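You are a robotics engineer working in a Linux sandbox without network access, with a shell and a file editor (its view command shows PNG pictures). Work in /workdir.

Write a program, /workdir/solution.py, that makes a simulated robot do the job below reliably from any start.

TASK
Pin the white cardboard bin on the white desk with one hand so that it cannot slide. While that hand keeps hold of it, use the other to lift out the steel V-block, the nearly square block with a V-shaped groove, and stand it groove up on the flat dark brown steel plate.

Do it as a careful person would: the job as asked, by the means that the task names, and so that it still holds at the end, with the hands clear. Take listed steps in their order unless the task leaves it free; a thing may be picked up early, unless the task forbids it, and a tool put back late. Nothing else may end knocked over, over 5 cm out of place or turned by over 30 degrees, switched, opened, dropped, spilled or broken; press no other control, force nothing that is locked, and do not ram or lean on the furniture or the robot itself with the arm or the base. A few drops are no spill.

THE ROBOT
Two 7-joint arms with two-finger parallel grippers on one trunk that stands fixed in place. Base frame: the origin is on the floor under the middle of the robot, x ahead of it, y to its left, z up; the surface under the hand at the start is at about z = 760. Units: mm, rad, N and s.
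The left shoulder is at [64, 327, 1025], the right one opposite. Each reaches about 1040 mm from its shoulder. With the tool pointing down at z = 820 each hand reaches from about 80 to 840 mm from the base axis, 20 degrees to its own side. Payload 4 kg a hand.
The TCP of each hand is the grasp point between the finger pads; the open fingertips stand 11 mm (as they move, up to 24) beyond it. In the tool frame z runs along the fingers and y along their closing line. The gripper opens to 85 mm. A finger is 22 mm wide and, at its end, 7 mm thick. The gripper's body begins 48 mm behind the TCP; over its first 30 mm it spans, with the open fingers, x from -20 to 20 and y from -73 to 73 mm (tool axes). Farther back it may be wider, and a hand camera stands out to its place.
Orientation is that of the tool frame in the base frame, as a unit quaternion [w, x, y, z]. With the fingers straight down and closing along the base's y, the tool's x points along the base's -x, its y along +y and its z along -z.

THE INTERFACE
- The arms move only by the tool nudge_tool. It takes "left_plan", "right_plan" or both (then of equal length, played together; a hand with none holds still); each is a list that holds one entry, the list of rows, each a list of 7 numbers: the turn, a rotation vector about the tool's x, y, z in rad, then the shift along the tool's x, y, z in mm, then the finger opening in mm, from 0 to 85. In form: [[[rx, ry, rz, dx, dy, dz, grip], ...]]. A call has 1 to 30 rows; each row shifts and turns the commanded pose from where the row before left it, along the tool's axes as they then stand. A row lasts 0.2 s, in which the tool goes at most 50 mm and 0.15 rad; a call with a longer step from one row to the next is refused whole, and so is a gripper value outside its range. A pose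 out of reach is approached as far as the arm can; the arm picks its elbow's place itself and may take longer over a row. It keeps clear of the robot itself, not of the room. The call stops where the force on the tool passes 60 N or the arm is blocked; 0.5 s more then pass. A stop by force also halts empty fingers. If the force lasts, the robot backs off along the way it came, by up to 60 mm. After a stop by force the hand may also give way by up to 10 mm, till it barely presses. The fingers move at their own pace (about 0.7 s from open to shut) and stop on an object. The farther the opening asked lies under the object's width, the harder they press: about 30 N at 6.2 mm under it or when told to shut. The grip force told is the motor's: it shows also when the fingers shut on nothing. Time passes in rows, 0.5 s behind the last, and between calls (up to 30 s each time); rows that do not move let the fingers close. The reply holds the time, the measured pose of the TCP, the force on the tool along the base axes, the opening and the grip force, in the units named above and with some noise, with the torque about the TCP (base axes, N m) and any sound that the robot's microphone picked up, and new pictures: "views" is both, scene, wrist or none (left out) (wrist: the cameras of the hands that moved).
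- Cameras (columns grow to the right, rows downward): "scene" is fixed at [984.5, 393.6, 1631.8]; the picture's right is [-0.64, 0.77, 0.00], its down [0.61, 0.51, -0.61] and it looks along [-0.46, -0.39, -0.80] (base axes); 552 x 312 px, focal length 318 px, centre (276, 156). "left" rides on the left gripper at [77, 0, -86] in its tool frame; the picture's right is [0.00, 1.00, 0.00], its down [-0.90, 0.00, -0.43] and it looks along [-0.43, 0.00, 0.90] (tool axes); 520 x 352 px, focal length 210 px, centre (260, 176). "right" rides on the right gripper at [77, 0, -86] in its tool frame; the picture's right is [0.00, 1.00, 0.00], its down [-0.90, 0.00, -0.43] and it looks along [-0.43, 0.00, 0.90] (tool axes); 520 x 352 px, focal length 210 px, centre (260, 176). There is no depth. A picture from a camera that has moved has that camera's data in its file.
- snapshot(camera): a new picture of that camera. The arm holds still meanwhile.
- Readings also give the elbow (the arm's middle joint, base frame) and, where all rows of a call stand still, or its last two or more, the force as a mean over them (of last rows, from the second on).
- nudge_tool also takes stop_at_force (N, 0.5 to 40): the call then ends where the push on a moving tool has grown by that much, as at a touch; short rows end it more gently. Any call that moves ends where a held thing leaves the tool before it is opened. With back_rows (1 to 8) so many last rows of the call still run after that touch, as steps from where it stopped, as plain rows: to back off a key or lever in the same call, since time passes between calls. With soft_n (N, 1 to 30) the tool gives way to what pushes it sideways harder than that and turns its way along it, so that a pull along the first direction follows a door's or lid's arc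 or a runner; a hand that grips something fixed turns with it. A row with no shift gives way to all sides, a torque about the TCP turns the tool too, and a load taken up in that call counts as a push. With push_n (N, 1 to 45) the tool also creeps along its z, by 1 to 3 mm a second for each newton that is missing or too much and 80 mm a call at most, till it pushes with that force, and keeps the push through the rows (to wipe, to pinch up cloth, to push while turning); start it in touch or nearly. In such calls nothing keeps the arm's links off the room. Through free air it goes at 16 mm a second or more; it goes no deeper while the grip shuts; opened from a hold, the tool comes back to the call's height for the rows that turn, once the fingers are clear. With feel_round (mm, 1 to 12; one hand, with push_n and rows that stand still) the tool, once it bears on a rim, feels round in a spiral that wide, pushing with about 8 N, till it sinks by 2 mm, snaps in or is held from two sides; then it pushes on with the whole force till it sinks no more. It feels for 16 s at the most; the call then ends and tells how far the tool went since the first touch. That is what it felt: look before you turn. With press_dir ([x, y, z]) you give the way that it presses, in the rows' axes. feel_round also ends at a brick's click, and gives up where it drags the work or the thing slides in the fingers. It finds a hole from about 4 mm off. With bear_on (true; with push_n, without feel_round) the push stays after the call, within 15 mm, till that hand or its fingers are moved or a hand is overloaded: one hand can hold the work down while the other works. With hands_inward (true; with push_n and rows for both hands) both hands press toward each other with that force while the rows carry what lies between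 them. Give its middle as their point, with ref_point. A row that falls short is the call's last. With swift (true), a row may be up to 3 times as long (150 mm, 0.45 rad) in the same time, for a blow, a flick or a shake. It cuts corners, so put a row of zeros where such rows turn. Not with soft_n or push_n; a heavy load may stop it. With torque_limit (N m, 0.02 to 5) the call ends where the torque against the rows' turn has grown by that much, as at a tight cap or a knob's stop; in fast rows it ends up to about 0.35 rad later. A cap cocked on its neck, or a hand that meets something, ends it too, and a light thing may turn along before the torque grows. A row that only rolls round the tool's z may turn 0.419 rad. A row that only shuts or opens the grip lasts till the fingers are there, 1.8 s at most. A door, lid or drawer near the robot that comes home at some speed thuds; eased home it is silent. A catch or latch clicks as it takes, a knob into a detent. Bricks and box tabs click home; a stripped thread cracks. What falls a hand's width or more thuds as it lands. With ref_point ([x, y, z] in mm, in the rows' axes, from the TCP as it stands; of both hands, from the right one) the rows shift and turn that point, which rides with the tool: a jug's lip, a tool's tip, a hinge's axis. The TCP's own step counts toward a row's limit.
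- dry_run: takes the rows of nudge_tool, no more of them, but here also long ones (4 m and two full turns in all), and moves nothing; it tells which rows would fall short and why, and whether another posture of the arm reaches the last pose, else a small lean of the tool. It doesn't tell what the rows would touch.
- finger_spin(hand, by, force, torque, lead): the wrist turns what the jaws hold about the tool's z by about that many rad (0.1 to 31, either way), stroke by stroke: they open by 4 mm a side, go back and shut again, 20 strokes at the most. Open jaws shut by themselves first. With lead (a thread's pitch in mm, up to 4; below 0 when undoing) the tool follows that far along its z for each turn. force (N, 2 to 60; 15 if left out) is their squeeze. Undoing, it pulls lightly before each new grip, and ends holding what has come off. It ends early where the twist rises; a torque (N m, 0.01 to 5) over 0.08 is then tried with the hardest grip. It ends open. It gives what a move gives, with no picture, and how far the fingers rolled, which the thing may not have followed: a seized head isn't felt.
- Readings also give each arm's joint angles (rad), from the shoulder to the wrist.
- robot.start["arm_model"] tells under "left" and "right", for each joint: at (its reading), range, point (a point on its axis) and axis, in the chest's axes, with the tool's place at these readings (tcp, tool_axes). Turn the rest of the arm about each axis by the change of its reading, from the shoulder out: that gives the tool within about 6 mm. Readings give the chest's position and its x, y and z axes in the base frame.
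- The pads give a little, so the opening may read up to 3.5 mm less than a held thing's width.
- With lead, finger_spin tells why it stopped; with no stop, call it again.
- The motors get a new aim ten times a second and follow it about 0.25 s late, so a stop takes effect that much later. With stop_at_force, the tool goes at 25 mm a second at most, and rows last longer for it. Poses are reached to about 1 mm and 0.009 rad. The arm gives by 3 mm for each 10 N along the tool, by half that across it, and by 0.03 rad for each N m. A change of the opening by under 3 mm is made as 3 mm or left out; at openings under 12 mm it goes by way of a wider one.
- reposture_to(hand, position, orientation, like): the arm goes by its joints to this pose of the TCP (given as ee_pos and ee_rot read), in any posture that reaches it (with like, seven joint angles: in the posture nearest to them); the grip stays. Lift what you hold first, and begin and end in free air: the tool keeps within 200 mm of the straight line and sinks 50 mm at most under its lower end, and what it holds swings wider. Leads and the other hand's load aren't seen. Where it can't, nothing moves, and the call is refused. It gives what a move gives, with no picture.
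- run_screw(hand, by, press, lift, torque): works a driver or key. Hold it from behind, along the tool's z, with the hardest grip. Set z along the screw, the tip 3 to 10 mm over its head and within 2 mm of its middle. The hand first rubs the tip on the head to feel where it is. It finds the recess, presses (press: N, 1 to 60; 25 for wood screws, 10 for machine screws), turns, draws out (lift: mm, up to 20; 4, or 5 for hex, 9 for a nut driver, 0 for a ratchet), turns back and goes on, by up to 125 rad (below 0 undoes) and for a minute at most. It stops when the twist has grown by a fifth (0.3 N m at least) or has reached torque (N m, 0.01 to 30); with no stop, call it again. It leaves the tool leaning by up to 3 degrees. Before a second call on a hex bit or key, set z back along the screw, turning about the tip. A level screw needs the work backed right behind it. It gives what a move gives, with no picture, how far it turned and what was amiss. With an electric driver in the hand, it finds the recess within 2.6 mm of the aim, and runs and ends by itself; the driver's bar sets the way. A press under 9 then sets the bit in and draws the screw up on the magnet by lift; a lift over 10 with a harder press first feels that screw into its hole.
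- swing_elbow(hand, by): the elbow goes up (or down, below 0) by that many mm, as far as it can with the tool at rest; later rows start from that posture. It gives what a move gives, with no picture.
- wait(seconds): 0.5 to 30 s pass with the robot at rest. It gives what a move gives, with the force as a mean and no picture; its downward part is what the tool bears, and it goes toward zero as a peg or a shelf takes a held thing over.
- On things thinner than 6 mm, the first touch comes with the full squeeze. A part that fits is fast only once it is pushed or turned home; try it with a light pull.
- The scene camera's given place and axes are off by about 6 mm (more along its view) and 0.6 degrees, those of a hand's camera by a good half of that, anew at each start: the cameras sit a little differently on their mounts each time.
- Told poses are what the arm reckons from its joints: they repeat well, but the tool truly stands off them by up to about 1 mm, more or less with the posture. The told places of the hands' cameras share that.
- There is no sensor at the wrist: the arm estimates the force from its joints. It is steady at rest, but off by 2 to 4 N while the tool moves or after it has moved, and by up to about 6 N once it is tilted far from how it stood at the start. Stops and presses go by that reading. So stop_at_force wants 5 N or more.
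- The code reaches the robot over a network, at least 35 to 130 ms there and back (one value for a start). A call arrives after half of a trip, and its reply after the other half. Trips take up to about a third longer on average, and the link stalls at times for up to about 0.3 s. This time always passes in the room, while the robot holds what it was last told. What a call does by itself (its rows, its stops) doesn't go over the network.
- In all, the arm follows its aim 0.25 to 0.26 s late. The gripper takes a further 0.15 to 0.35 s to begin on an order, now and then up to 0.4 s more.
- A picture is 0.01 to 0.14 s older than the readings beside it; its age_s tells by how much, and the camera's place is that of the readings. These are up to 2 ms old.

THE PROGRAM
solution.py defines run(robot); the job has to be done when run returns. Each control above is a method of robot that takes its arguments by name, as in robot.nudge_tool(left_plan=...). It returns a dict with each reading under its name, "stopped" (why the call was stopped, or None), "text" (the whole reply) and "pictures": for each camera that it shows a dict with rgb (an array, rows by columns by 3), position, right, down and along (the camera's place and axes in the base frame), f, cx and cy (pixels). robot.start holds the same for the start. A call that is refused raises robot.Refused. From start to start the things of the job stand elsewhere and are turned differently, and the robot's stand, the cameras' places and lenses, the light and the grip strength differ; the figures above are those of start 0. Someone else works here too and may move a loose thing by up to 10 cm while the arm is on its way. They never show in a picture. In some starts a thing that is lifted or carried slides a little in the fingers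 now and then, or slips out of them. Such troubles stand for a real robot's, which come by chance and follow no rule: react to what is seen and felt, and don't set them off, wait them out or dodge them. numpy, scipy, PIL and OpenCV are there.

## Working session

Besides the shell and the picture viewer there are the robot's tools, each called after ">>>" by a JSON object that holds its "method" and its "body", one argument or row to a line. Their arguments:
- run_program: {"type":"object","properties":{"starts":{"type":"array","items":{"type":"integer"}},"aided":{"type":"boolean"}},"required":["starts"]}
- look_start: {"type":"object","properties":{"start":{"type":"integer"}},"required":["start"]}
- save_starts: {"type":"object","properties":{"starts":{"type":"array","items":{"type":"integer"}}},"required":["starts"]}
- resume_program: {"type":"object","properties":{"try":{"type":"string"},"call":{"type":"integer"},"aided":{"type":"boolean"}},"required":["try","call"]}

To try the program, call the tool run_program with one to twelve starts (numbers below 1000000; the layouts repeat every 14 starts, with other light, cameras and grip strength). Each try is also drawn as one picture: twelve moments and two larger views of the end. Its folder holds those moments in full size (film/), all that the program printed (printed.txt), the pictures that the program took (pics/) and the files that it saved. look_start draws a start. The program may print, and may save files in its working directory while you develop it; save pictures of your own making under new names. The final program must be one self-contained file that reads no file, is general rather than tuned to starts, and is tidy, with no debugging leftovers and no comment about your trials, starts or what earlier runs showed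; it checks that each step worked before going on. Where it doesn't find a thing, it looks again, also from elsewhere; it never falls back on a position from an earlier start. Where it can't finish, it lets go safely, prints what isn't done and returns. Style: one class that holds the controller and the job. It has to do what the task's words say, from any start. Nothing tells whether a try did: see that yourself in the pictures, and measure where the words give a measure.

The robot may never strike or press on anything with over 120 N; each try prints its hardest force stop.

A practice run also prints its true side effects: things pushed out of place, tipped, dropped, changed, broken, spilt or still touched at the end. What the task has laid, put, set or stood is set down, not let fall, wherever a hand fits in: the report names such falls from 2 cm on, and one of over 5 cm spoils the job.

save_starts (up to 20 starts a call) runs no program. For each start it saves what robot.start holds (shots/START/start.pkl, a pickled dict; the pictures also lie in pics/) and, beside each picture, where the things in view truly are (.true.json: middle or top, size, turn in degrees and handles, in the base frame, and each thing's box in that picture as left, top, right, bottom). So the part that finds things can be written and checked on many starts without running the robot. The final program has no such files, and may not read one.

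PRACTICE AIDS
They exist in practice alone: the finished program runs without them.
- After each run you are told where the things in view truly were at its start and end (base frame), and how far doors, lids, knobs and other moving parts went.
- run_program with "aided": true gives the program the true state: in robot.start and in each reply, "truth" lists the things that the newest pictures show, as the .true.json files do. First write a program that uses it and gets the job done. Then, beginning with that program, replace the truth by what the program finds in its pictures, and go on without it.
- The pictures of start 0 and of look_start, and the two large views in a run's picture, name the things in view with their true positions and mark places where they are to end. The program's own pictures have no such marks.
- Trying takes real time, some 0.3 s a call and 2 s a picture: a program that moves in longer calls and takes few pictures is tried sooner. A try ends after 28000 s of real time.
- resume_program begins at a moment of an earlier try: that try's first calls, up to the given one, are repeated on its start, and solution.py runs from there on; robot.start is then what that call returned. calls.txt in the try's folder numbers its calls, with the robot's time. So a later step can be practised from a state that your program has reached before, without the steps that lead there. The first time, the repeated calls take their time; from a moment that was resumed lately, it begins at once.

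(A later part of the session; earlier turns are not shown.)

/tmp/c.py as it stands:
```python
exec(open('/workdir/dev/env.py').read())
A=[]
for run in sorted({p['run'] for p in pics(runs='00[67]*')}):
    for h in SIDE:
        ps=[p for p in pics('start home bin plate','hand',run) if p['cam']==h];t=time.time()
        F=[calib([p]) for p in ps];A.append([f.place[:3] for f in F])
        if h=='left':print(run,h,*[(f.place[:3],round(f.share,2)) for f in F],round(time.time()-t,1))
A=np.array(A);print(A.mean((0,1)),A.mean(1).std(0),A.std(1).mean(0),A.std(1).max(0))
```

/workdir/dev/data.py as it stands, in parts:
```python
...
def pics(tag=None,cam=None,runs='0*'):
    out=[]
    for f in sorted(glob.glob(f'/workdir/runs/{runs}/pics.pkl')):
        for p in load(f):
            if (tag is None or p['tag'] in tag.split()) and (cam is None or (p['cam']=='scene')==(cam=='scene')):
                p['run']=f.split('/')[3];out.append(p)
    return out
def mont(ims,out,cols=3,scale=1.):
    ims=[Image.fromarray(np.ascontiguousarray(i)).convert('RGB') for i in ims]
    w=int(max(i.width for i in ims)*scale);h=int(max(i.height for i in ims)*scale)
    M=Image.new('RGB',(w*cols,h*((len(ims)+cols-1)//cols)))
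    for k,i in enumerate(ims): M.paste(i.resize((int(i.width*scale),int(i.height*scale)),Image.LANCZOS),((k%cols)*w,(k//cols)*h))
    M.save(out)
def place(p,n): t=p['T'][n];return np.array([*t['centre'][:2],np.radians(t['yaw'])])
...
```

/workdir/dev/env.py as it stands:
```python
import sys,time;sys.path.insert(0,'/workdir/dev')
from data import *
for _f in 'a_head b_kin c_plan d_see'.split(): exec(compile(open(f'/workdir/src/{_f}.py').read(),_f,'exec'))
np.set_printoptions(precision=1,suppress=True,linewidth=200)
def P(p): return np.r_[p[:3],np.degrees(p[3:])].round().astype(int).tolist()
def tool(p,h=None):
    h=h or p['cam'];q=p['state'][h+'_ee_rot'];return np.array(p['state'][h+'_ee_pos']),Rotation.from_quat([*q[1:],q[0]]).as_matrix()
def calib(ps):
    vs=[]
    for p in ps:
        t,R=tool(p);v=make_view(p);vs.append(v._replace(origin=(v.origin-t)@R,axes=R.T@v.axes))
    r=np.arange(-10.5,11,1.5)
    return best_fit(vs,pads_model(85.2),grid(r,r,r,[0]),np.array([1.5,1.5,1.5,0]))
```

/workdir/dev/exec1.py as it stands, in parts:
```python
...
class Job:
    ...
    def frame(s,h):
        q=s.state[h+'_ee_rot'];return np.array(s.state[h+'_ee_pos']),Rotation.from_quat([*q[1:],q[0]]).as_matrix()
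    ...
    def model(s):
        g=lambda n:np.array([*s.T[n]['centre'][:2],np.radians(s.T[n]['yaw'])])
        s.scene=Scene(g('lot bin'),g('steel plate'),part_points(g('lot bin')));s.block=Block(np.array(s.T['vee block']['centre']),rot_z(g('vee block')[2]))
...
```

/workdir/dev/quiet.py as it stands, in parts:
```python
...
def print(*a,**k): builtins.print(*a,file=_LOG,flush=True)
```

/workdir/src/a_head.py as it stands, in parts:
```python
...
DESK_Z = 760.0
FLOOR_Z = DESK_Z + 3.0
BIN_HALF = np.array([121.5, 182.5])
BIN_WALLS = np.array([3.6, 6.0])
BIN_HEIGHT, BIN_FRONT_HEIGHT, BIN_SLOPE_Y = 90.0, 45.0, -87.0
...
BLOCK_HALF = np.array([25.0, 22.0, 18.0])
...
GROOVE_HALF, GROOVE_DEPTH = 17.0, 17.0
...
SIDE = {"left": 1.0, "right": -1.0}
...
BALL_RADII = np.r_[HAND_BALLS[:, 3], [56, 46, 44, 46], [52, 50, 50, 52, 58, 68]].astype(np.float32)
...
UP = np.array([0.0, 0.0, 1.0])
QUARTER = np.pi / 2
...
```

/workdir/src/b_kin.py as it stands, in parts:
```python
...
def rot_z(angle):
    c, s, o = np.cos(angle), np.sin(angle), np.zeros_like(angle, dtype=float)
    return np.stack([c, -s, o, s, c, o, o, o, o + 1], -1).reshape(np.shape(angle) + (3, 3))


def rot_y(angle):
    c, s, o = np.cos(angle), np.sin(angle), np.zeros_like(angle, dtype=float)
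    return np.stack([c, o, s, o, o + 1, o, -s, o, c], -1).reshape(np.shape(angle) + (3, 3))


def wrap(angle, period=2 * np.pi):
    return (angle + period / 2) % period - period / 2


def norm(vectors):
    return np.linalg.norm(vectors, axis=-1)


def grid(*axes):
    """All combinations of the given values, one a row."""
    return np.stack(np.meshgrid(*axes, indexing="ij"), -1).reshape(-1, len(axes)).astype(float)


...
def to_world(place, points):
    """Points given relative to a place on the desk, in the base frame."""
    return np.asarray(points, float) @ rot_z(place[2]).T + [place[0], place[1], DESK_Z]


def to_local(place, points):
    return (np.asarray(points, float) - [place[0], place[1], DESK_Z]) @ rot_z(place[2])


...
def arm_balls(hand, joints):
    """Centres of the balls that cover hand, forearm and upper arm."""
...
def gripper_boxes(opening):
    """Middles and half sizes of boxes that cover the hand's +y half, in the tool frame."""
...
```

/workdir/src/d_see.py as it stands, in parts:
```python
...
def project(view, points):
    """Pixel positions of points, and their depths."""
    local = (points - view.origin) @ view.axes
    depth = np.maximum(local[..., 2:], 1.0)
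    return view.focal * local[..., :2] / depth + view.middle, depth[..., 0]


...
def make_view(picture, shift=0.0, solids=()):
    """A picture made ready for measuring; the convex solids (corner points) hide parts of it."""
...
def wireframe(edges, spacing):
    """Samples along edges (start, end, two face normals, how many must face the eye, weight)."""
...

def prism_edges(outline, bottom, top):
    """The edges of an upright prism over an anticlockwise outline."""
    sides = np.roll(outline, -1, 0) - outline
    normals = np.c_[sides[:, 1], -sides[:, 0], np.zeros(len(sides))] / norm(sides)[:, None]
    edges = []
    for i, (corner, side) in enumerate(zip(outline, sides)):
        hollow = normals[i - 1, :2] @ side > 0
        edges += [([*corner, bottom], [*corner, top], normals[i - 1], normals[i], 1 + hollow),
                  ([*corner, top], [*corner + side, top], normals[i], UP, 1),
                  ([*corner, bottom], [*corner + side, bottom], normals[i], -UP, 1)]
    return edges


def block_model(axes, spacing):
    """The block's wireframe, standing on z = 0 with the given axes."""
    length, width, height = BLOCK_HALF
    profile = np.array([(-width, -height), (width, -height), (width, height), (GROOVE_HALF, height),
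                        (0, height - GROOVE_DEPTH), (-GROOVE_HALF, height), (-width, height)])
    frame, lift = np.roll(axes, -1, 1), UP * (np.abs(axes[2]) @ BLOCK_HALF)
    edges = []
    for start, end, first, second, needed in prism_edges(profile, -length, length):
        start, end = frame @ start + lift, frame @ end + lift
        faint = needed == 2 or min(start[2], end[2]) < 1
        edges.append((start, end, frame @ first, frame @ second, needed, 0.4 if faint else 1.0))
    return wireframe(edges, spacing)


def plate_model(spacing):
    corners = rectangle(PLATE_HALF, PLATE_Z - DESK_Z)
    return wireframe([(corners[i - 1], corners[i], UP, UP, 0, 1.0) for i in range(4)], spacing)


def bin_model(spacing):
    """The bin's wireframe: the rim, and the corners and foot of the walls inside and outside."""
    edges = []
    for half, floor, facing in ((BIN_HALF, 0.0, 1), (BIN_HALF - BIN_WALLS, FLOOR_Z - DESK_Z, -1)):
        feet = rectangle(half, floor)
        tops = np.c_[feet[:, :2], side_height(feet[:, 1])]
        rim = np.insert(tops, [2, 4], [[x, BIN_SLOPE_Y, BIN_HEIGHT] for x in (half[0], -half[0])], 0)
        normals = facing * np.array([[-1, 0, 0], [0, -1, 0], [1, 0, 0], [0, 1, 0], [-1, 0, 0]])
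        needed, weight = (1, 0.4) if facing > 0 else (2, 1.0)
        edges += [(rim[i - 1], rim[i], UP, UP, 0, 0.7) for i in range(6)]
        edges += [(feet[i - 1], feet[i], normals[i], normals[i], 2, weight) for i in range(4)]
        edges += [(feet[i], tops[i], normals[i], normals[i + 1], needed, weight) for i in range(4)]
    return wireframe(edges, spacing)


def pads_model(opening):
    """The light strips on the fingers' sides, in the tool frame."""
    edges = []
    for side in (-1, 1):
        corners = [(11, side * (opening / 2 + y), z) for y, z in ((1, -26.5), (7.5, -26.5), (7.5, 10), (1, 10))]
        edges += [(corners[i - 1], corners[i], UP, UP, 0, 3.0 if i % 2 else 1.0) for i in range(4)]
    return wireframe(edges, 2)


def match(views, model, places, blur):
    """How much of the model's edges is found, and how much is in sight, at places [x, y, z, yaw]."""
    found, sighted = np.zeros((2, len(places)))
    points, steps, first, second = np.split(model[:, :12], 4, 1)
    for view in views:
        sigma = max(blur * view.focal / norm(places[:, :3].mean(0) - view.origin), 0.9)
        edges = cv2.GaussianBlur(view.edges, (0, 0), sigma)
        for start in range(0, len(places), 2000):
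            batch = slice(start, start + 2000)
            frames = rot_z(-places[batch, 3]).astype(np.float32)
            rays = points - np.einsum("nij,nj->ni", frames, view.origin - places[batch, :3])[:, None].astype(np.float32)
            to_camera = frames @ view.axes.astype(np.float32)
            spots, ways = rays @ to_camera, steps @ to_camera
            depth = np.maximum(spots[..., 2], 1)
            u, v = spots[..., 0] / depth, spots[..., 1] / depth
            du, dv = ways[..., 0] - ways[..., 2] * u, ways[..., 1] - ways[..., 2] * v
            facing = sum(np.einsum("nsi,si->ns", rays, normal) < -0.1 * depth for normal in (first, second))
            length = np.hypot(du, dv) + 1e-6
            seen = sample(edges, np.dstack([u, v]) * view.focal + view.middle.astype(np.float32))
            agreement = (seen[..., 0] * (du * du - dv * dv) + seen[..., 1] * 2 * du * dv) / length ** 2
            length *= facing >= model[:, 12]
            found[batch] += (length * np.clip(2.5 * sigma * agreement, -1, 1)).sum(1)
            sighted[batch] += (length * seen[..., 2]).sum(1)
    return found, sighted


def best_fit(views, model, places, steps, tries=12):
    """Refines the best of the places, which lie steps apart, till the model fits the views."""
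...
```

```bash
cd /workdir && python - <<'E'
s=open('/workdir/src/d_see.py').read()
a=s.index('def pads_model');b=s.index('def match(')
s=s[:a]+'''def pads_model(opening):
    """The edges of the finger pads that the hand camera sees, in the tool frame."""
    lines = np.array([[(11, 1, -26.5), (11, 1, 9)], [(11, 7.5, -26.5), (11, 7.5, 9)],
                      [(11, 1, 10), (11, 7.5, 10)], [(-11, 0, -26), (-11, 0, 7)],
                      [(-8, 0, 11), (8, 0, 11)]]) + [0, opening / 2, 0]
    return wireframe([(*line * [1, side, 1], UP, UP, 0, 3.0 if i == 2 else 1.0)
                      for i, line in enumerate(lines) for side in (-1, 1)], 2)


'''+s[b:]
open('/workdir/src/d_see.py','w').write(s)
E
python /tmp/c.py | sed 's/array//g; s/np.float64//g' | tail -13
```

```text
007_start14 left (([-4.3, -0.6,  0.2]), (0.67)) (([-4.7, -0.6,  0. ]), (0.57)) (([-4.9, -0.4, -0.8]), (0.57)) 0.3
007_start15 left (([ 2.6, -1.7, -8.4]), (0.54)) (([ 2.4, -1.7, -9.2]), (0.59)) (([ 2.4, -1.3, -9.2]), (0.6)) 0.3
007_start18 left (([-3. ,  0.4,  3. ]), (0.49)) (([-3.9,  0. ,  3. ]), (0.54)) (([-3.,  0.,  3.]), (0.59)) 0.3
007_start24 left (([ 4.3,  4.7, -4.1]), (0.52)) (([ 3.8,  4.7, -3.9]), (0.61)) (([ 3.9,  5.1, -3.2]), (0.62)) 0.3
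007_start25 left (([-2.1, -3. ,  0. ]), (0.54)) (([-2.1, -2.6, -0.2]), (0.6)) (([-1.7, -3. , -0.8]), (0.58)) 0.3
007_start26 left (([-0.4, -3.6, -3.4]), (0.55)) (([-0.4, -3. , -1.5]), (0.48)) (([-0.4, -2.6, -3. ]), (0.57)) 0.3
007_start28 left (([-0.4, -2.2,  4.1]), (0.55)) (([-0.2, -1.3,  4.1]), (0.55)) (([-0.6, -1.7,  3.4]), (0.58)) 0.3
007_start29 left (([ 2.6, -1.5, -2.4]), (0.5)) (([ 2.1, -1.3, -0.9]), (0.61)) (([ 2.1, -1.5, -0.8]), (0.59)) 0.3
007_start32 left (([ 2.8, -0.2, -2.6]), (0.49)) (([ 2.8, -0.6, -2.6]), (0.57)) (([ 2.2, -0.8, -3.9]), (0.59)) 0.3
007_start38 left (([-3. , -0.4,  3. ]), (0.57)) (([-3.6, -0.4,  3.8]), (0.68)) (([-3.8,  0. ,  3.8]), (0.67)) 0.3
007_start39 left (([-1.9, -0.2,  0.2]), (0.6)) (([-2.1, -0.4, -0.8]), (0.55)) (([-2.1, -0.4, -0.9]), (0.55)) 0.3
007_start40 left (([-1.5, -2.1,  0.9]), (0.59)) (([-1.7, -2.1,  2.6]), (0.5)) (([-1.1, -1.9,  2.1]), (0.57)) 0.3
[ 0.4 -0.5 -2.3] [2.4 2.4 4.1] [0.2 0.2 0.5] [0.5 0.5 1. ]
```

```bash
cd /workdir && cat >> dev/env.py <<'E'
@functools.lru_cache(None)
def offset(run,h): return calib([p for p in pics('start home','hand',run) if p['cam']==h]).place[:3]
CUBE=grid(*[[-1,1]]*3)
def solids(p):
    out=[]
    for h in SIDE:
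        t,R=tool(p,h);m,hf=gripper_boxes(p['state'][h+'_opening']);c=m[:,None]+hf[:,None]*CUBE
        out+=list(np.vstack([c,c*[1,-1,1]])@R.T+t)
        if h!=p['cam']: out+=list((arm_balls(h,np.array(p['state'][h+'_joint angles']))[:,None]+BALL_RADII[:,None,None]*CUBE*.8)[11:])
    return out
def V(p,cal=True):
    return make_view(p,-tool(p)[1]@offset(p['run'],p['cam']) if cal and p['cam']!='scene' else 0.,solids(p))
def draw(v,rgb,model,place,k=2,col=(0,255,0)):
    im=cv2.resize(rgb,None,fx=k,fy=k,interpolation=cv2.INTER_CUBIC) if rgb.shape[0]<400 else rgb
    R=rot_z(place[3]);X=model[:,:3]@R.T+place[:3];u,d=project(v,X);ray=(X-v.origin)@R
    vis=((ray*model[:,6:9]).sum(1)<-.1*d)*1+((ray*model[:,9:12]).sum(1)<-.1*d)>=model[:,12]
    for a in u[vis]: cv2.circle(im,tuple(((a+.5)*k-.5).round().astype(int).tolist()),1,col,-1)
    return im
E
cat > /tmp/c2.py <<'E'
exec(open('/workdir/dev/env.py').read())
M=block_model(np.eye(3),4)
for tag in 'bin block hover low placed'.split():
  for cal in (0,1):
    E=[]
    for p in pics(tag,'hand','00[67]*')+pics(tag,'hand','011*'):
        c=np.array(p['T']['vee block']['centre']);y=place(p,'vee block')[2];r=np.arange(-16,17,4.)+.7
        f=best_fit([V(p,cal)],M,grid(c[0]+r,c[1]+r,[c[2]-18],np.radians(np.arange(0,180,9))),np.array([4,4,0,.157]))
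        R=tool(p)[1];a=np.arctan2(R[0,1],-R[1,1])
        E.append([*((f.place[:3]-c)@rot_z(a))[:2],np.degrees(wrap(f.place[3]-y,np.pi)),f.share*100,f.evidence])
        if cal and (norm(E[-1][:2])>3 or abs(E[-1][2])>4): print('   ',p['run'],np.array(E[-1]))
    E=np.array(E);print(tag,cal,len(E),'med',np.median(E,0),'sd',E.std(0),'min',E.min(0),'max',E.max(0))
E
time python /tmp/c2.py
```

```text
bin 0 36 med [-0.3  1.7 -0.2 45.5 56. ] sd [ 2.5  2.8  0.6  5.4 18.5] min [-5.3 -5.3 -1.1 37.8 29.1] max [ 6.1  5.4  1.1 58.2 94.7]
    006_start13 [ 3.4  1.8 -0.2 43.8 52.1]
    006_start9 [ 3.4 -1.  -0.4 49.7 73.8]
    011_start1 [ 2.8 -2.4  0.1 49.8 74.3]
    011_start13 [ 3.4  1.8 -0.3 44.2 53.6]
    011_start7 [ 2.1  2.2  1.1 50.8 76.3]
bin 1 36 med [-0.4 -0.1 -0.1 46.5 58. ] sd [ 1.7  1.3  0.6  5.  16.9] min [-2.8 -2.7 -1.3 40.2 34.2] max [ 3.4  2.9  1.1 58.2 94.6]
block 0 36 med [-0.1  2.4 -0.1 56.  87.5] sd [ 1.7  2.8  0.4  6.2 20.7] min [-4.5 -6.4 -0.9 43.8 46.6] max [  3.3   5.6   1.2  67.3 125.4]
    006_start13 [  2.6   1.7  -0.3  69.  131.1]
block 1 36 med [ 0.2  0.4 -0.1 57.8 93.8] sd [ 1.   0.8  0.4  5.6 18.7] min [-1.2 -1.2 -0.7 46.5 55.7] max [  2.6   1.8   0.8  71.3 139.2]
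hover 0 47 med [-0.2  0.2 -0.1 58.8 92.5] sd [ 2.   2.4  0.3  9.1 28.6] min [-3.4 -4.7 -0.8 34.6 14.3] max [  4.3   6.7   0.9  71.7 133.9]
    006_start0 [ 3.1  0.5 -0.3 57.2 84.5]
hover 1 47 med [  1.   -0.1  -0.1  62.5 106. ] sd [ 0.9  0.8  0.3  6.7 21.2] min [-1.2 -1.7 -1.  45.7 48.8] max [  3.1   1.9   0.8  74.5 140.3]
low 0 47 med [-0.3  0.4 -0.1 52.9 72.4] sd [ 2.   2.3  0.6 11.6 37.3] min [ -3.8  -6.1  -1.   25.8 -13.4] max [  5.6   5.7   2.2  69.7 124.5]
low 1 47 med [  0.8  -0.1  -0.1  62.4 102.2] sd [ 0.7  0.6  0.4  7.2 23.9] min [-1.5 -1.8 -0.8 42.3 38.9] max [  1.9   1.4   1.1  74.7 141.3]
placed 0 31 med [ 0.7  0.7 -0.2 49.  59.3] sd [ 1.7  2.6  0.5 10.9 35.1] min [-2.8 -5.8 -1.4 30.4  1.3] max [  2.8   5.9   0.9  71.1 132.7]
placed 1 31 med [  1.    0.2  -0.2  64.4 108.5] sd [ 0.6  0.6  0.5  6.3 22.2] min [-0.4 -1.3 -0.9 43.1 33.3] max [  2.    1.9   0.9  71.8 134.5]
real	0m54.726s
user	0m43.178s
sys	0m15.266s
```

```bash
cd /workdir && sed -i 's/]) + \[0, opening \/ 2, 0\]/]) + [0, opening \/ 2, -2]/' src/d_see.py && cat > /tmp/c3.py <<'E'
exec(open('/workdir/dev/env.py').read())
M=bin_model(15);ims=[]
for tag in 'bin block pinhover pinlow hover'.split():
    E=[];t=time.time()
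    for p in pics(tag,'hand','007*')+pics(tag,'hand','011*'):
        c=place(p,'lot bin');r=np.arange(-60,61,12.)+3.7;v=V(p)
        f=best_fit([v],M,grid(c[0]+r,c[1]+r,[760],np.radians(np.arange(0,360,4)) if tag in('bin','block') else c[2]+np.radians(np.arange(-15,15,4))),np.array([12,12,0,.07]))
        E.append([*to_local(c,f.place[:3])[:2],np.degrees(wrap(f.place[3]-c[2])),f.share*100,f.evidence])
        if norm(E[-1][:2])>4 or abs(E[-1][2])>2: print('   ',p['run'],np.array(E[-1]))
        if len(E) in(1,20) and tag in('bin','pinhover'): ims.append(draw(v,p['rgb'],M,f.place))
    E=np.array(E);print(tag,len(E),'med',np.median(E,0),'sd',E.std(0),'min',E.min(0),'max',E.max(0),(time.time()-t)/len(E))
mont(ims,'/workdir/v/a.png',2,.9)
E
time python /tmp/c3.py
```

```text
    011_start13 [  4.4   0.8   0.7  58.2 657.6]
    011_start15 [-0.6  7.5  0.4 32.9 74.1]
    011_start29 [ -0.2  10.7   0.3  34.1 105.9]
    011_start7 [  1.3   3.9  -0.4  56.3 593.6]
    011_start8 [  0.7   7.7   0.2  40.3 264.8]
bin 24 med [  0.7   1.    0.1  42.4 325.1] sd [  1.3   3.1   0.3   6.9 169.3] min [-1.9 -3.3 -0.6 32.5 62. ] max [  4.4  10.7   0.7  58.2 657.6] 0.5170183976491293
    007_start32 [ -1.9   0.2 179.4  41.8 136.2]
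    011_start13 [  2.3   4.1   0.7  54.8 487.9]
    011_start2 [ -0.7  10.1   0.1  38.9 152.1]
    011_start29 [  0.    9.8   0.1  41.4 226.6]
    011_start6 [  0.9   1.2 179.9  45.1 183. ]
    011_start9 [ -3.   -2.9   0.1  40.9 147.9]
block 24 med [ -0.1   0.1   0.1  42.  232.8] sd [  1.1   3.2  49.7   5.4 103.1] min [-3.  -2.9 -0.5 33.9 57.7] max [  2.3  10.1 179.9  54.8 487.9] 0.39319594701131183
    007_start14 [  4.8  -7.    0.3  51.6 308.9]
    007_start39 [ -6.5  -4.9   0.2  47.6 248.4]
    011_start1 [  4.1   0.3   0.1  52.3 195.8]
    011_start9 [  4.1   0.7   0.4  54.4 186.8]
pinhover 23 med [  0.7  -0.3  -0.   54.4 307.8] sd [ 2.3  1.9  0.3  5.3 85.6] min [ -6.5  -7.   -0.5  44.7 142.5] max [  4.8   1.1   0.6  66.2 437.1] 0.244874674340953
    007_start14 [  4.6  -7.5   0.1  49.1 205.8]
    007_start39 [ -6.6  -5.4   0.3  46.5 176.1]
    011_start15 [  4.1   1.3   0.1  53.6 182.3]
    011_start9 [  4.    1.9   0.5  53.9 189.5]
pinlow 23 med [  0.7   0.   -0.   53.9 219.6] sd [ 2.3  2.2  0.3  4.9 74.5] min [ -6.6  -7.5  -0.5  46.5 130.5] max [  4.6   1.9   0.6  67.8 449.6] 0.19763057128242825
    007_start29 [ -2.5   3.8  -0.8  60.8 296.5]
    011_start1 [  1.    4.6  -0.5  86.6 123.8]
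    011_start1 [27.   1.2 -0.6 88.1 37.5]
    011_start1 [-10.7   1.3  -1.   93.6  34. ]
    011_start1 [ 6.3  0.6 -0.8 91.8 33.3]
    011_start1 [14.3  1.3 -0.7 86.2 34.8]
    011_start13 [  1.7   7.3   0.6  45.7 143.3]
    011_start13 [-100.6  -46.5  -21.8    0.     0. ]
    011_start13 [-101.6  -49.5  -22.9    0.     0. ]
    011_start26 [-2.3  9.1 -0.2 30.7  9.7]
    011_start29 [ -2.5   4.   -0.7  59.7 290.8]
    011_start29 [ -2.9   3.9  -0.8  59.8 287.2]
    011_start32 [ 58.3   0.5 -13.1 179.4  11.2]
    011_start8 [ -0.2   5.4  -0.2  72.5 542.3]
    011_start8 [ -1.3   7.1  -0.3  70.3 501.7]
    011_start9 [  2.2 -87.6   0.4  38.1 128.1]
    011_start9 [ 1.2 18.5  0.1 35.9 85. ]
hover 38 med [ -0.1   1.2  -0.2  50.6 181.2] sd [ 25.5  18.3   5.3  29.2 164.3] min [-101.6  -87.6  -22.9    0.     0. ] max [ 58.3  18.5   0.6 179.4 568.4] 0.26872156795702484
real	0m44.006s
user	0m39.181s
sys	0m8.637s
```

View /workdir/v/a.png

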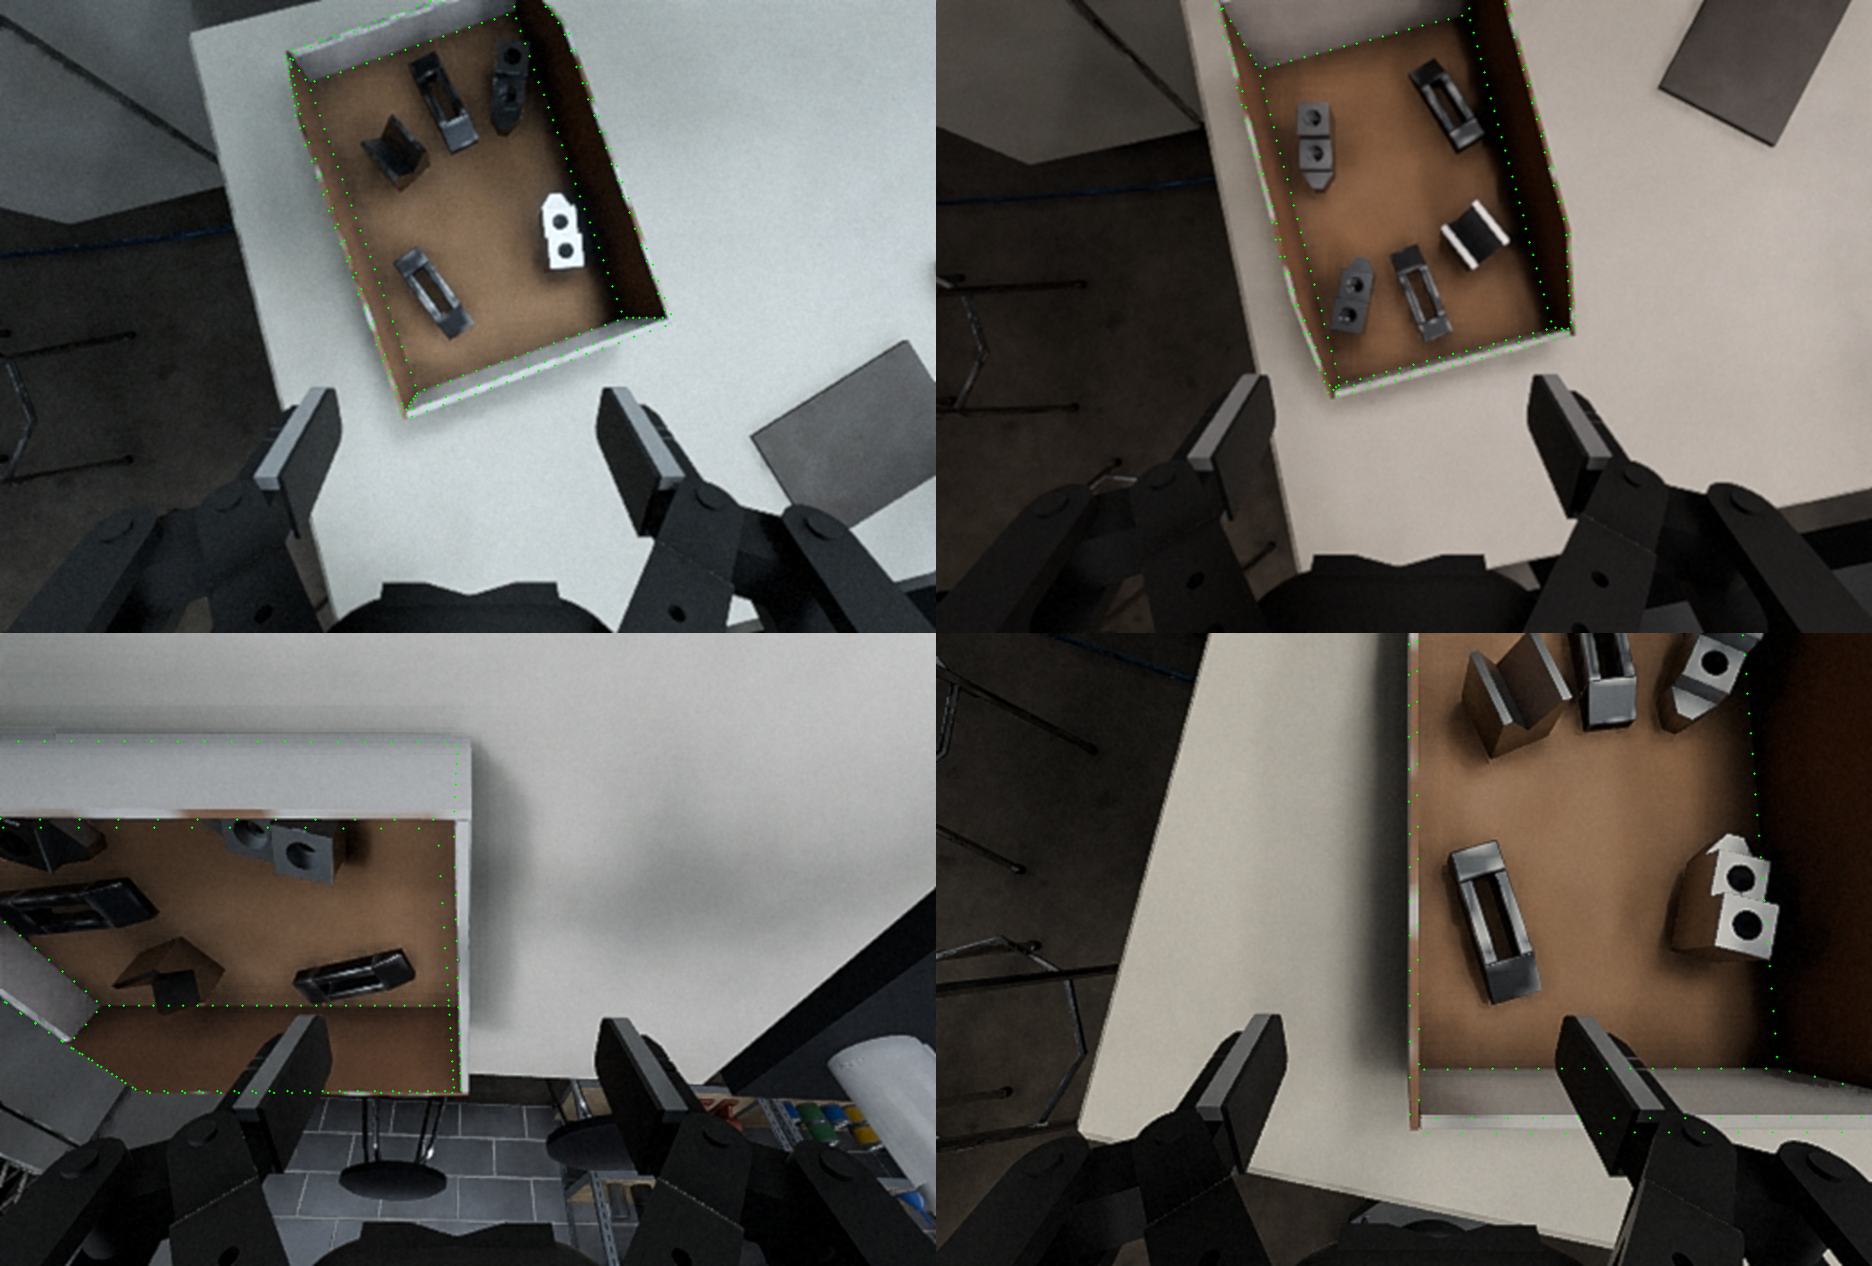

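```bash
cd /workdir && cat > /tmp/c4.py <<'E'
exec(open('/workdir/dev/env.py').read())
L=pics('bin block pinhover pinlow hover home','hand','007*')+pics('bin block pinhover pinlow hover','hand','006*')
Vs=[(V(p),place(p,'lot bin')) for p in L]
X,Y=np.eye(3)[:2]
def scan(name,a,b,n,vis=None):
    d=np.arange(-8,8.1,.5);S=np.zeros((len(d),len(d)));N=S.copy()
    M=wireframe([(np.array(a,float),np.array(b,float),UP if vis is None else vis,UP if vis is None else vis,0 if vis is None else 2,1)],8)
    G=grid(d,d);vert=abs(a[2]-b[2])>30 and a[1]==b[1]
    off=G[:,:1]*n+G[:,1:]*(Y if vert else UP)
    for v,c in Vs:
        f,s=match([v],M,np.c_[to_world(c,off),np.full(len(G),c[2])],.8);S+=f.reshape(S.shape);N+=s.reshape(S.shape)
    R=S/N;pk=(R==ndimage.maximum_filter(R,3))&(R>.15)
    print(name,[((np.array(a)+off[i]).round(1).tolist(),round(R.flat[i],2)) for i in sorted(np.flatnonzero(pk),key=lambda i:-R.flat[i])[:3]])
for s in(1,-1):
    scan('side rim',(s*120,-80,90),(s*120,170,90),X)
    scan('slope lo',(s*120,-175,48.5),(s*120,-135,67.4),X)
    scan('slope hi',(s*120,-135,67.4),(s*120,-95,86.2),X)
    scan('side floor',(s*118,-170,3),(s*118,170,3),X,-s*X)
    scan('side foot',(s*121,-170,0),(s*121,170,0),X,s*X)
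    scan('end floor',(-110,s*177,3),(110,s*177,3),Y,-s*Y)
    scan('end foot',(-110,s*182,0),(110,s*182,0),Y,s*Y)
    scan('back corner',(s*118,177,5),(s*118,177,85),X,-Y)
    scan('front corner',(s*118,-177,5),(s*118,-177,42),X,Y)
scan('back rim',(-110,180,90),(110,180,90),Y);scan('front rim',(-110,-180,45),(110,-180,45),Y)
E
time python /tmp/c4.py | sed 's/np.float64//g'
```

```text
side rim [([117.5, -80.0, 90.5], (0.45)), ([122.0, -80.0, 87.5], (0.4)), ([122.5, -80.0, 84.0], (0.39))]
slope lo [([116.0, -175.0, 50.5], (0.46)), ([117.5, -175.0, 48.0], (0.43)), ([124.0, -175.0, 40.5], (0.41))]
slope hi [([123.5, -135.0, 60.4], (0.44)), ([116.5, -135.0, 69.4], (0.43)), ([118.0, -135.0, 66.9], (0.42))]
side floor [([117.5, -170.0, 5.5], (0.36))]
side foot [([122.5, -170.0, 1.5], (0.47)), ([122.0, -170.0, 0.5], (0.47)), ([123.0, -170.0, 3.0], (0.46))]
end floor [([-110.0, 176.0, 7.0], (0.53)), ([-110.0, 176.5, 6.0], (0.53))]
end foot [([-110.0, 183.5, 4.5], (0.76))]
back corner [([117.0, 175.5, 5.0], (0.55))]
front corner [([118.5, -177.5, 5.0], (0.43))]
side rim [([-117.0, -80.0, 90.0], (0.57)), ([-121.5, -80.0, 85.0], (0.37)), ([-121.5, -80.0, 97.0], (0.22))]
slope lo [([-118.0, -175.0, 47.5], (0.51)), ([-123.5, -175.0, 42.5], (0.4))]
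slope hi [([-117.5, -135.0, 67.4], (0.61))]
side floor [([-119.0, -170.0, 1.5], (0.33)), ([-118.5, -170.0, 2.5], (0.33))]
side foot [([-122.5, -170.0, 8.0], (0.17)), ([-120.0, -170.0, -3.5], (0.16)), ([-119.5, -170.0, -4.5], (0.16))]
end floor [([-110.0, -175.0, 7.0], (0.46)), ([-110.0, -175.5, 6.0], (0.46))]
end foot [([-110.0, -185.5, 8.0], (0.77))]
back corner [([-116.5, 177.0, 5.0], (0.46))]
front corner [([-117.0, -176.5, 5.0], (0.47))]
back rim [([-110.0, 176.5, 90.5], (0.4)), ([-110.0, 182.5, 91.5], (0.32)), ([-110.0, 183.0, 88.5], (0.3))]
front rim [([-110.0, -174.5, 44.0], (0.59)), ([-110.0, -179.0, 49.0], (0.25)), ([-110.0, -184.5, 37.0], (0.25))]
real	0m16.687s
user	0m15.347s
sys	0m2.411s
```

```bash
cd /workdir && python - <<'E'
s=open('/workdir/src/d_see.py').read()
s=s.replace("(1, 0.4) if facing > 0","(1, 0.35) if facing > 0").replace("UP, UP, 0, 0.7) for i in range(6)","UP, UP, 0, weight) for i in range(6)").replace("((BIN_HALF, 0.0, 1), (BIN_HALF - BIN_WALLS, FLOOR_Z - DESK_Z, -1))","((BIN_HALF, 1.0, 1), (BIN_HALF - BIN_WALLS, 5.0, -1))")
open('/workdir/src/d_see.py','w').write(s)
E
sed -i 's/BIN_WALLS = np.array(\[3.6, 6.0\])/BIN_WALLS = np.array([4.0, 6.4])/' src/a_head.py; sed -i "s/'bin block pinhover pinlow hover'/'bin block pinhover pinlow'/; s/for p in pics(tag,'hand','007\*')/for p in pics(tag,'hand','00[67]*')/" /tmp/c3.py; python /tmp/c3.py
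```

```text
bin 36 med [  0.4   0.6   0.   48.4 452.1] sd [  1.4   1.6   0.4   6.7 150.1] min [-2.3 -3.1 -0.6 34.  97.8] max [  3.7   3.8   1.   67.4 834.3] 0.5010901159710355
    006_start13 [  2.7   3.4   0.6  58.2 543.2]
    006_start2 [ -0.2   6.4   0.4  42.4 204.6]
    006_start6 [   4.8    2.4 -180.    38.5  101.2]
    011_start13 [  2.3   4.1   0.6  55.8 497. ]
    011_start2 [ -0.5   6.4   0.3  41.4 190.8]
    011_start32 [ -0.5   0.6 179.6  39.6 111.7]
block 36 med [  0.1   0.5   0.   49.8 371.1] sd [  1.4   2.1  42.4   7.4 152.7] min [  -3.    -2.5 -180.    32.7   40.1] max [  4.8   6.4 179.6  59.4 562.4] 0.34744715690612793
    006_start0 [  2.4  -6.7   0.8  54.3 331.3]
    006_start5 [  0.8   6.1   0.5  45.3 256. ]
    007_start14 [  1.7  -6.1   0.7  48.2 247.8]
    007_start39 [ -5.3   0.4   0.8  45.1 209.7]
    007_start40 [  0.8  -8.   -0.1  48.  169. ]
    011_start26 [  0.6  17.8  -0.   51.8 183.1]
    011_start40 [  0.7  16.1  -0.3  50.  166.7]
pinhover 32 med [  0.5   0.3  -0.   54.2 315.9] sd [  1.6   4.9   0.4   7.7 100.9] min [ -5.3  -8.   -0.4  45.1 166.7] max [  2.7  17.8   0.8  70.5 535.7] 0.2150500938296318
    006_start0 [  3.8  -9.5   1.4  51.7 225.4]
    006_start5 [  1.3   9.5   0.7  45.  231.3]
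    007_start14 [  1.8  -7.3   0.6  48.1 188.4]
    007_start29 [ -4.1   0.2   0.1  55.1 224.6]
    007_start39 [ -3.9  -5.8  -0.4  48.6 187.8]
    011_start29 [ -4.4   0.5   0.1  47.9 159.7]
    011_start40 [  0.7  27.1  -0.3  44.4 117.7]
    011_start8 [  0.1  -9.6   0.3  68.8 284.1]
pinlow 32 med [  0.4   0.3   0.1  59.  274.1] sd [ 1.8  5.9  0.4  8.3 95.5] min [ -4.4  -9.6  -0.6  44.4 117.7] max [  3.9  27.1   1.4  70.1 502.4] 0.17457085102796555
```

```bash
cd /workdir && cat > /tmp/c5.py <<'E'
exec(open('/workdir/dev/env.py').read())
FACES=[np.eye(3),Rotation.from_rotvec([QUARTER,0,0]).as_matrix(),rot_y(QUARTER),rot_y(np.pi)]
for run in sorted({p['run'] for p in pics(runs='00[67]*')}):
    L=pics('bin block','hand',run);vs=[V(p) for p in L];c=place(L[0],'lot bin');b=place(L[0],'vee block');t=time.time()
    spots=to_world(c,grid(np.arange(-95,96,5),np.arange(-155,156,5),[3]));out=[]
    near=norm(spots[:,:2]-b[:2])<30
    for sp in spots[near],spots[~near]:
      for i,A in enumerate(FACES):
        yaws=np.radians(np.arange(0,360 if i in(1,2) else 180,10));G=np.c_[np.repeat(sp,len(yaws),0),np.tile(yaws,len(sp))]
        f=best_fit(vs,block_model(A,9),G,np.array([5,5,0,.175]));out.append('%4.0f/%.2f'%(f.evidence,f.share))
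    print(run,*out[:4],'|',*out[4:],round(time.time()-t,1))
E
time python /tmp/c5.py
```

```text
006_start0  122/0.48  103/0.44   -7/0.28   28/0.36 |  -39/0.18   14/0.33   -6/0.27   -3/0.29 2.7
006_start10  173/0.54   20/0.33  -24/0.24   59/0.43 |  -19/0.27    3/0.30   -6/0.27    4/0.32 2.5
006_start11  113/0.47  112/0.47   -1/0.30   20/0.35 |  -45/0.23   20/0.34  -31/0.22  -21/0.24 2.6
006_start12  164/0.54  227/0.64   59/0.45   79/0.48 |   25/0.34   57/0.41   -5/0.29   13/0.33 2.5
006_start13  182/0.56   21/0.33  -16/0.26   50/0.41 |  -13/0.26    2/0.30   10/0.35   24/0.42 2.3
006_start2  151/0.52   39/0.37  -30/0.23   14/0.33 |   -3/0.29   60/0.42    6/0.33   18/0.40 2.5
006_start4  178/0.56  109/0.46    4/0.31   31/0.37 |  -38/0.24    9/0.32  -13/0.23  -10/0.25 2.6
006_start5  168/0.55  225/0.63   40/0.40   87/0.50 |    5/0.31   35/0.37   -4/0.29   22/0.36 2.7
006_start6  186/0.56  148/0.51   10/0.32   37/0.38 |  -19/0.26   26/0.35  -13/0.25   -3/0.29 2.6
006_start7  142/0.50   99/0.45   18/0.34   55/0.43 |  -13/0.28   53/0.39  -23/0.24    7/0.32 2.4
006_start8  161/0.53   52/0.37    2/0.30   64/0.44 |  -33/0.23   -2/0.30   -5/0.28   -2/0.29 2.5
006_start9  151/0.51  146/0.50   -4/0.29   22/0.35 |  -33/0.26   -5/0.29   -9/0.25  -16/0.22 2.5
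007_start14  144/0.50   95/0.43   12/0.33   53/0.42 |  -43/0.17    3/0.31  -16/0.22  -11/0.24 2.6
007_start15  134/0.49   88/0.43   -7/0.28   44/0.40 |  -22/0.27  -14/0.28  -20/0.23  -11/0.27 2.5
007_start18  245/0.66  135/0.50   12/0.33   51/0.42 |  -30/0.25   -6/0.29  -15/0.25    9/0.32 2.4
007_start24  210/0.60   34/0.35  -14/0.27   78/0.47 |   -0/0.30   10/0.31    2/0.31    7/0.33 2.4
007_start25  139/0.51   97/0.44   -1/0.30   15/0.34 |  -38/0.24    0/0.30  -13/0.27   -4/0.29 2.5
007_start26  216/0.62  243/0.66   46/0.42   79/0.48 |   18/0.33   52/0.40   -3/0.29   25/0.36 2.6
007_start28  171/0.54  121/0.47    1/0.30   30/0.37 |  -20/0.26   44/0.40   -1/0.30    2/0.31 2.5
007_start29  152/0.51   58/0.39  -25/0.24   50/0.41 |  -22/0.27   -0/0.30  -14/0.24   -2/0.29 2.7
007_start32  233/0.64   97/0.44    0/0.30   44/0.40 |  -22/0.26  -10/0.28  -16/0.21   -4/0.29 2.7
007_start38  122/0.47   83/0.42    4/0.31   36/0.38 |  -25/0.27   -9/0.29   -6/0.27    7/0.33 2.6
007_start39  184/0.57  123/0.48  -15/0.26   40/0.39 |  -27/0.26   -1/0.30  -17/0.26  -24/0.25 2.6
007_start40  136/0.50  246/0.66   67/0.47   57/0.43 |  -20/0.27   65/0.42    4/0.31   19/0.35 2.5
real	1m6.125s
user	1m6.458s
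sys	0m4.089s
```

```bash
cd /workdir && cat > /tmp/c6.py <<'E'
exec(open('/workdir/dev/env.py').read())
FACES=[np.eye(3),Rotation.from_rotvec([QUARTER,0,0]).as_matrix(),rot_y(QUARTER),rot_y(np.pi)]
ims=[]
for run in '007_start40 006_start12 006_start9'.split():
    L=pics('bin block','hand',run);vs=[V(p) for p in L];b=place(L[0],'vee block');r=np.arange(-30,31,5)
    for i,A in enumerate(FACES[:2]):
        f=best_fit(vs,block_model(A,9),grid(b[0]+r,b[1]+r,[763],np.radians(np.arange(0,360,10))),np.array([5,5,0,.175]))
        for p,v in zip(L,vs):
            im=draw(v,p['rgb'],block_model(A,1.5),f.place,6);u=((project(v,np.r_[b[:2],785])[0]+.5)*6).astype(int);ims.append(im[u[1]-190:u[1]+190,u[0]-190:u[0]+190])
mont(ims,'/workdir/v/a.png',4)
E
python /tmp/c6.py
```

```text
(no output)
```

View /workdir/v/a.png

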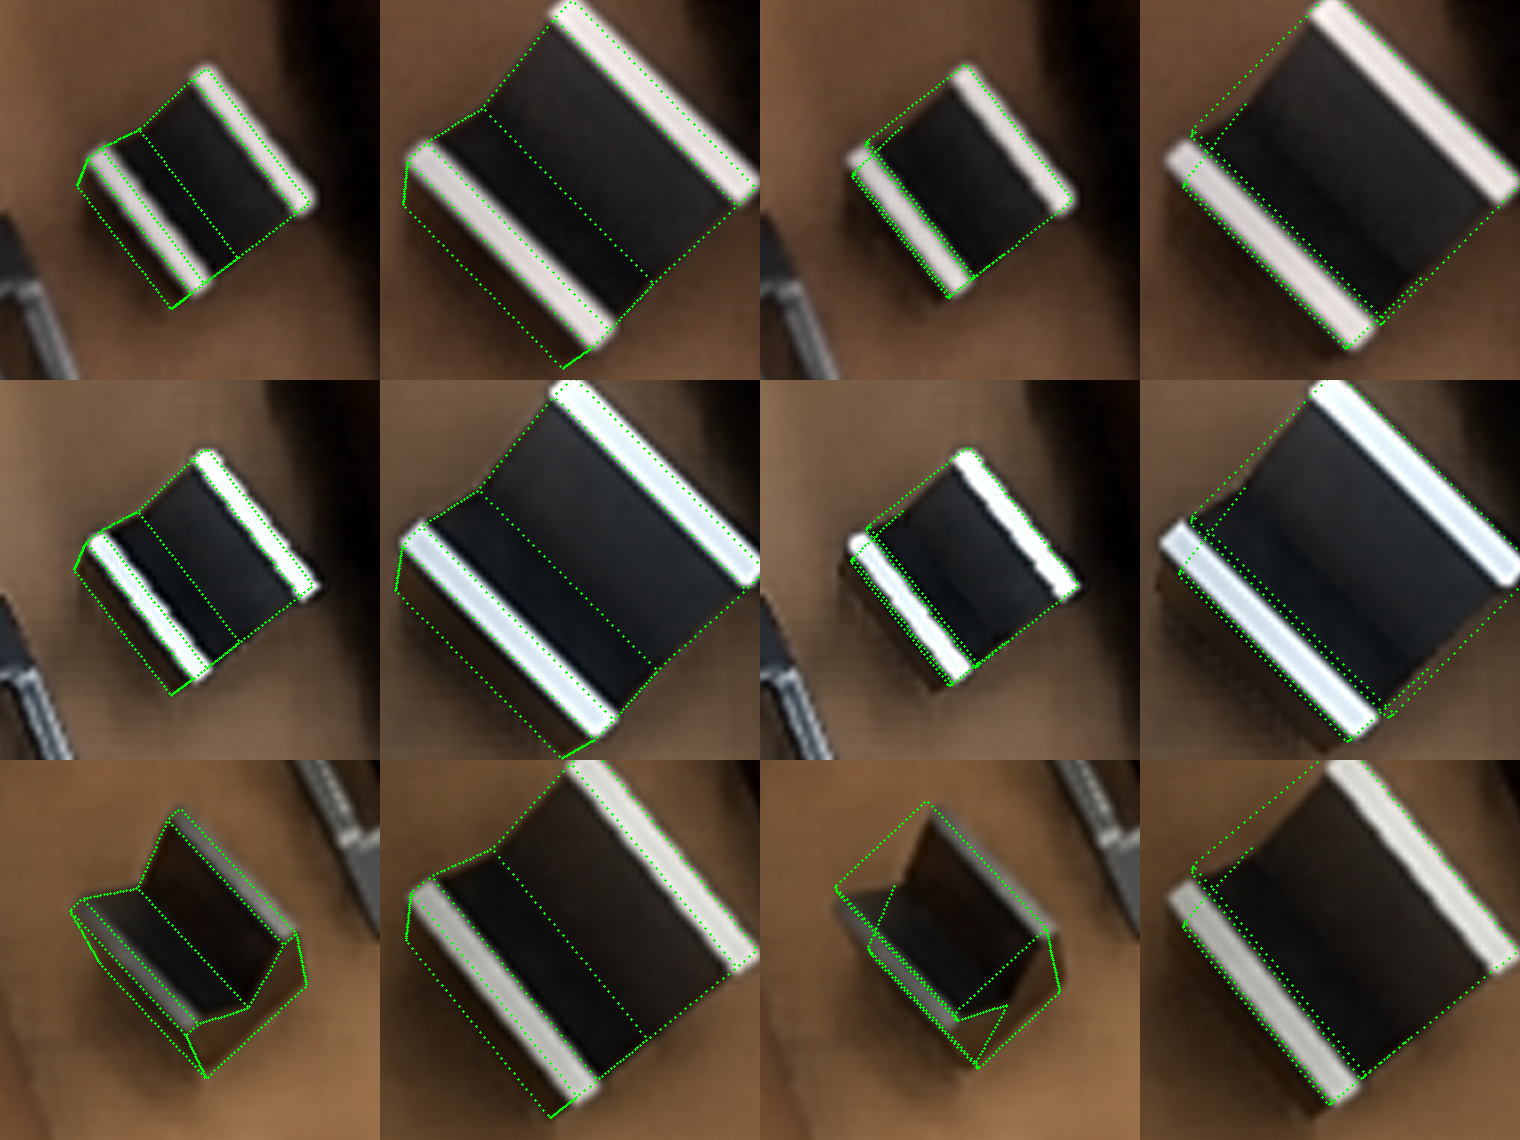

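```bash
cd /workdir && python - <<'E'
s=open('/workdir/src/d_see.py').read()
a=s.index('def prism_edges');b=s.index('def plate_model(')
s=s[:a]+'''def block_model(axes, spacing):
    """The block's wireframe, standing on z = 0 with the given axes."""
    length, width, height = BLOCK_HALF
    middle = np.abs(axes[2]) @ BLOCK_HALF
    profile = np.array([(-width, -height), (width, -height), (width, height), (GROOVE_HALF, height),
                        (0, height - GROOVE_DEPTH), (-GROOVE_HALF, height), (-width, height)])
    corners = profile @ axes.T[1:] + middle * UP
    along, across, groove = axes.T
    normals = [-across, -groove, across, groove, groove, groove, groove, -across]
    edges = []
    for i, corner in enumerate(corners):
        faces = (groove + across, groove - across, 2) if i == 4 else (normals[i], normals[i + 1], 1)
        edges.append((corner - length * along, corner + length * along, *faces))
        edges += [(corners[i - 1] + length * end, corner + length * end, normals[i], end, 1)
                  for end in (along, -along)]
    return wireframe([(*edge, 1.0 if max(edge[0][2], edge[1][2]) > 2 * middle - 1 else 0.4)
                      for edge in edges], spacing)


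'''+s[b:]
open('/workdir/src/d_see.py','w').write(s)
E
python /tmp/c5.py
```

```text
006_start0  120/0.46   70/0.42  -13/0.27   26/0.36 |  -39/0.18   -5/0.27  -15/0.22   -7/0.27 2.7
006_start10  167/0.52   29/0.36  -36/0.23   51/0.40 |  -36/0.25    8/0.32    0/0.30    2/0.31 2.5
006_start11  106/0.45   60/0.41  -12/0.27   15/0.33 |  -33/0.25   -9/0.28  -30/0.23  -14/0.27 2.5
006_start12  162/0.53  164/0.61   55/0.43   77/0.47 |   25/0.34   22/0.36    2/0.31   13/0.33 2.4
006_start13  187/0.55   30/0.36  -27/0.25   56/0.41 |  -13/0.26   18/0.39   15/0.38   25/0.41 2.4
006_start2  149/0.51   22/0.35  -39/0.21   13/0.33 |  -12/0.28   17/0.35    8/0.35   18/0.40 2.5
006_start4  176/0.55   75/0.44   -7/0.28   31/0.37 |  -41/0.17   -0/0.30   -9/0.25  -11/0.25 2.4
006_start5  167/0.54  164/0.61   41/0.40   87/0.49 |    1/0.30   18/0.35    5/0.31   19/0.35 2.5
006_start6  185/0.55   90/0.46    7/0.31   35/0.37 |  -22/0.26   17/0.35   -9/0.27   -2/0.29 2.5
006_start7  139/0.50   89/0.47   16/0.33   56/0.42 |  -14/0.28   52/0.44  -26/0.23    6/0.31 2.6
006_start8  153/0.50   54/0.41  -14/0.27   55/0.41 |  -36/0.20    0/0.30    1/0.30   -7/0.27 2.7
006_start9  148/0.50   90/0.46  -18/0.26   17/0.33 |  -41/0.22    5/0.33   -8/0.26    3/0.32 2.6
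007_start14  148/0.50   70/0.42   -0/0.30   57/0.41 |  -41/0.18   -2/0.29  -12/0.23  -10/0.27 2.6
007_start15  125/0.47   61/0.42  -21/0.26   35/0.37 |  -41/0.25   -0/0.30  -26/0.22   -9/0.27 2.6
007_start18  246/0.65   85/0.46   11/0.33   55/0.42 |  -37/0.24   11/0.33  -14/0.26    4/0.31 2.6
007_start24  205/0.57   43/0.38  -16/0.27   72/0.44 |  -16/0.28   10/0.32    2/0.31    6/0.32 2.6
007_start25  132/0.49   62/0.42  -12/0.27   10/0.32 |  -39/0.24    8/0.32  -11/0.27   -5/0.29 2.6
007_start26  212/0.61  183/0.65   41/0.40   74/0.47 |   18/0.33   32/0.39    2/0.31   25/0.37 2.8
007_start28  173/0.53   79/0.44  -11/0.28   31/0.37 |  -23/0.26   10/0.33    2/0.31   -1/0.30 2.8
007_start29  142/0.49   39/0.38  -38/0.22   39/0.38 |  -38/0.25    6/0.31  -21/0.22   -1/0.29 2.7
007_start32  234/0.62   58/0.41    1/0.30   44/0.40 |  -32/0.25   -3/0.28  -12/0.23  -12/0.27 2.6
007_start38  112/0.45   56/0.42   -6/0.29   26/0.35 |  -24/0.23    1/0.30   -3/0.28    8/0.34 2.6
007_start39  181/0.56   79/0.45  -21/0.25   36/0.38 |  -28/0.26  -24/0.25  -19/0.26  -16/0.27 2.6
007_start40  131/0.49  184/0.65   54/0.43   52/0.41 |  -20/0.27   14/0.34    1/0.30   17/0.34 2.6
```

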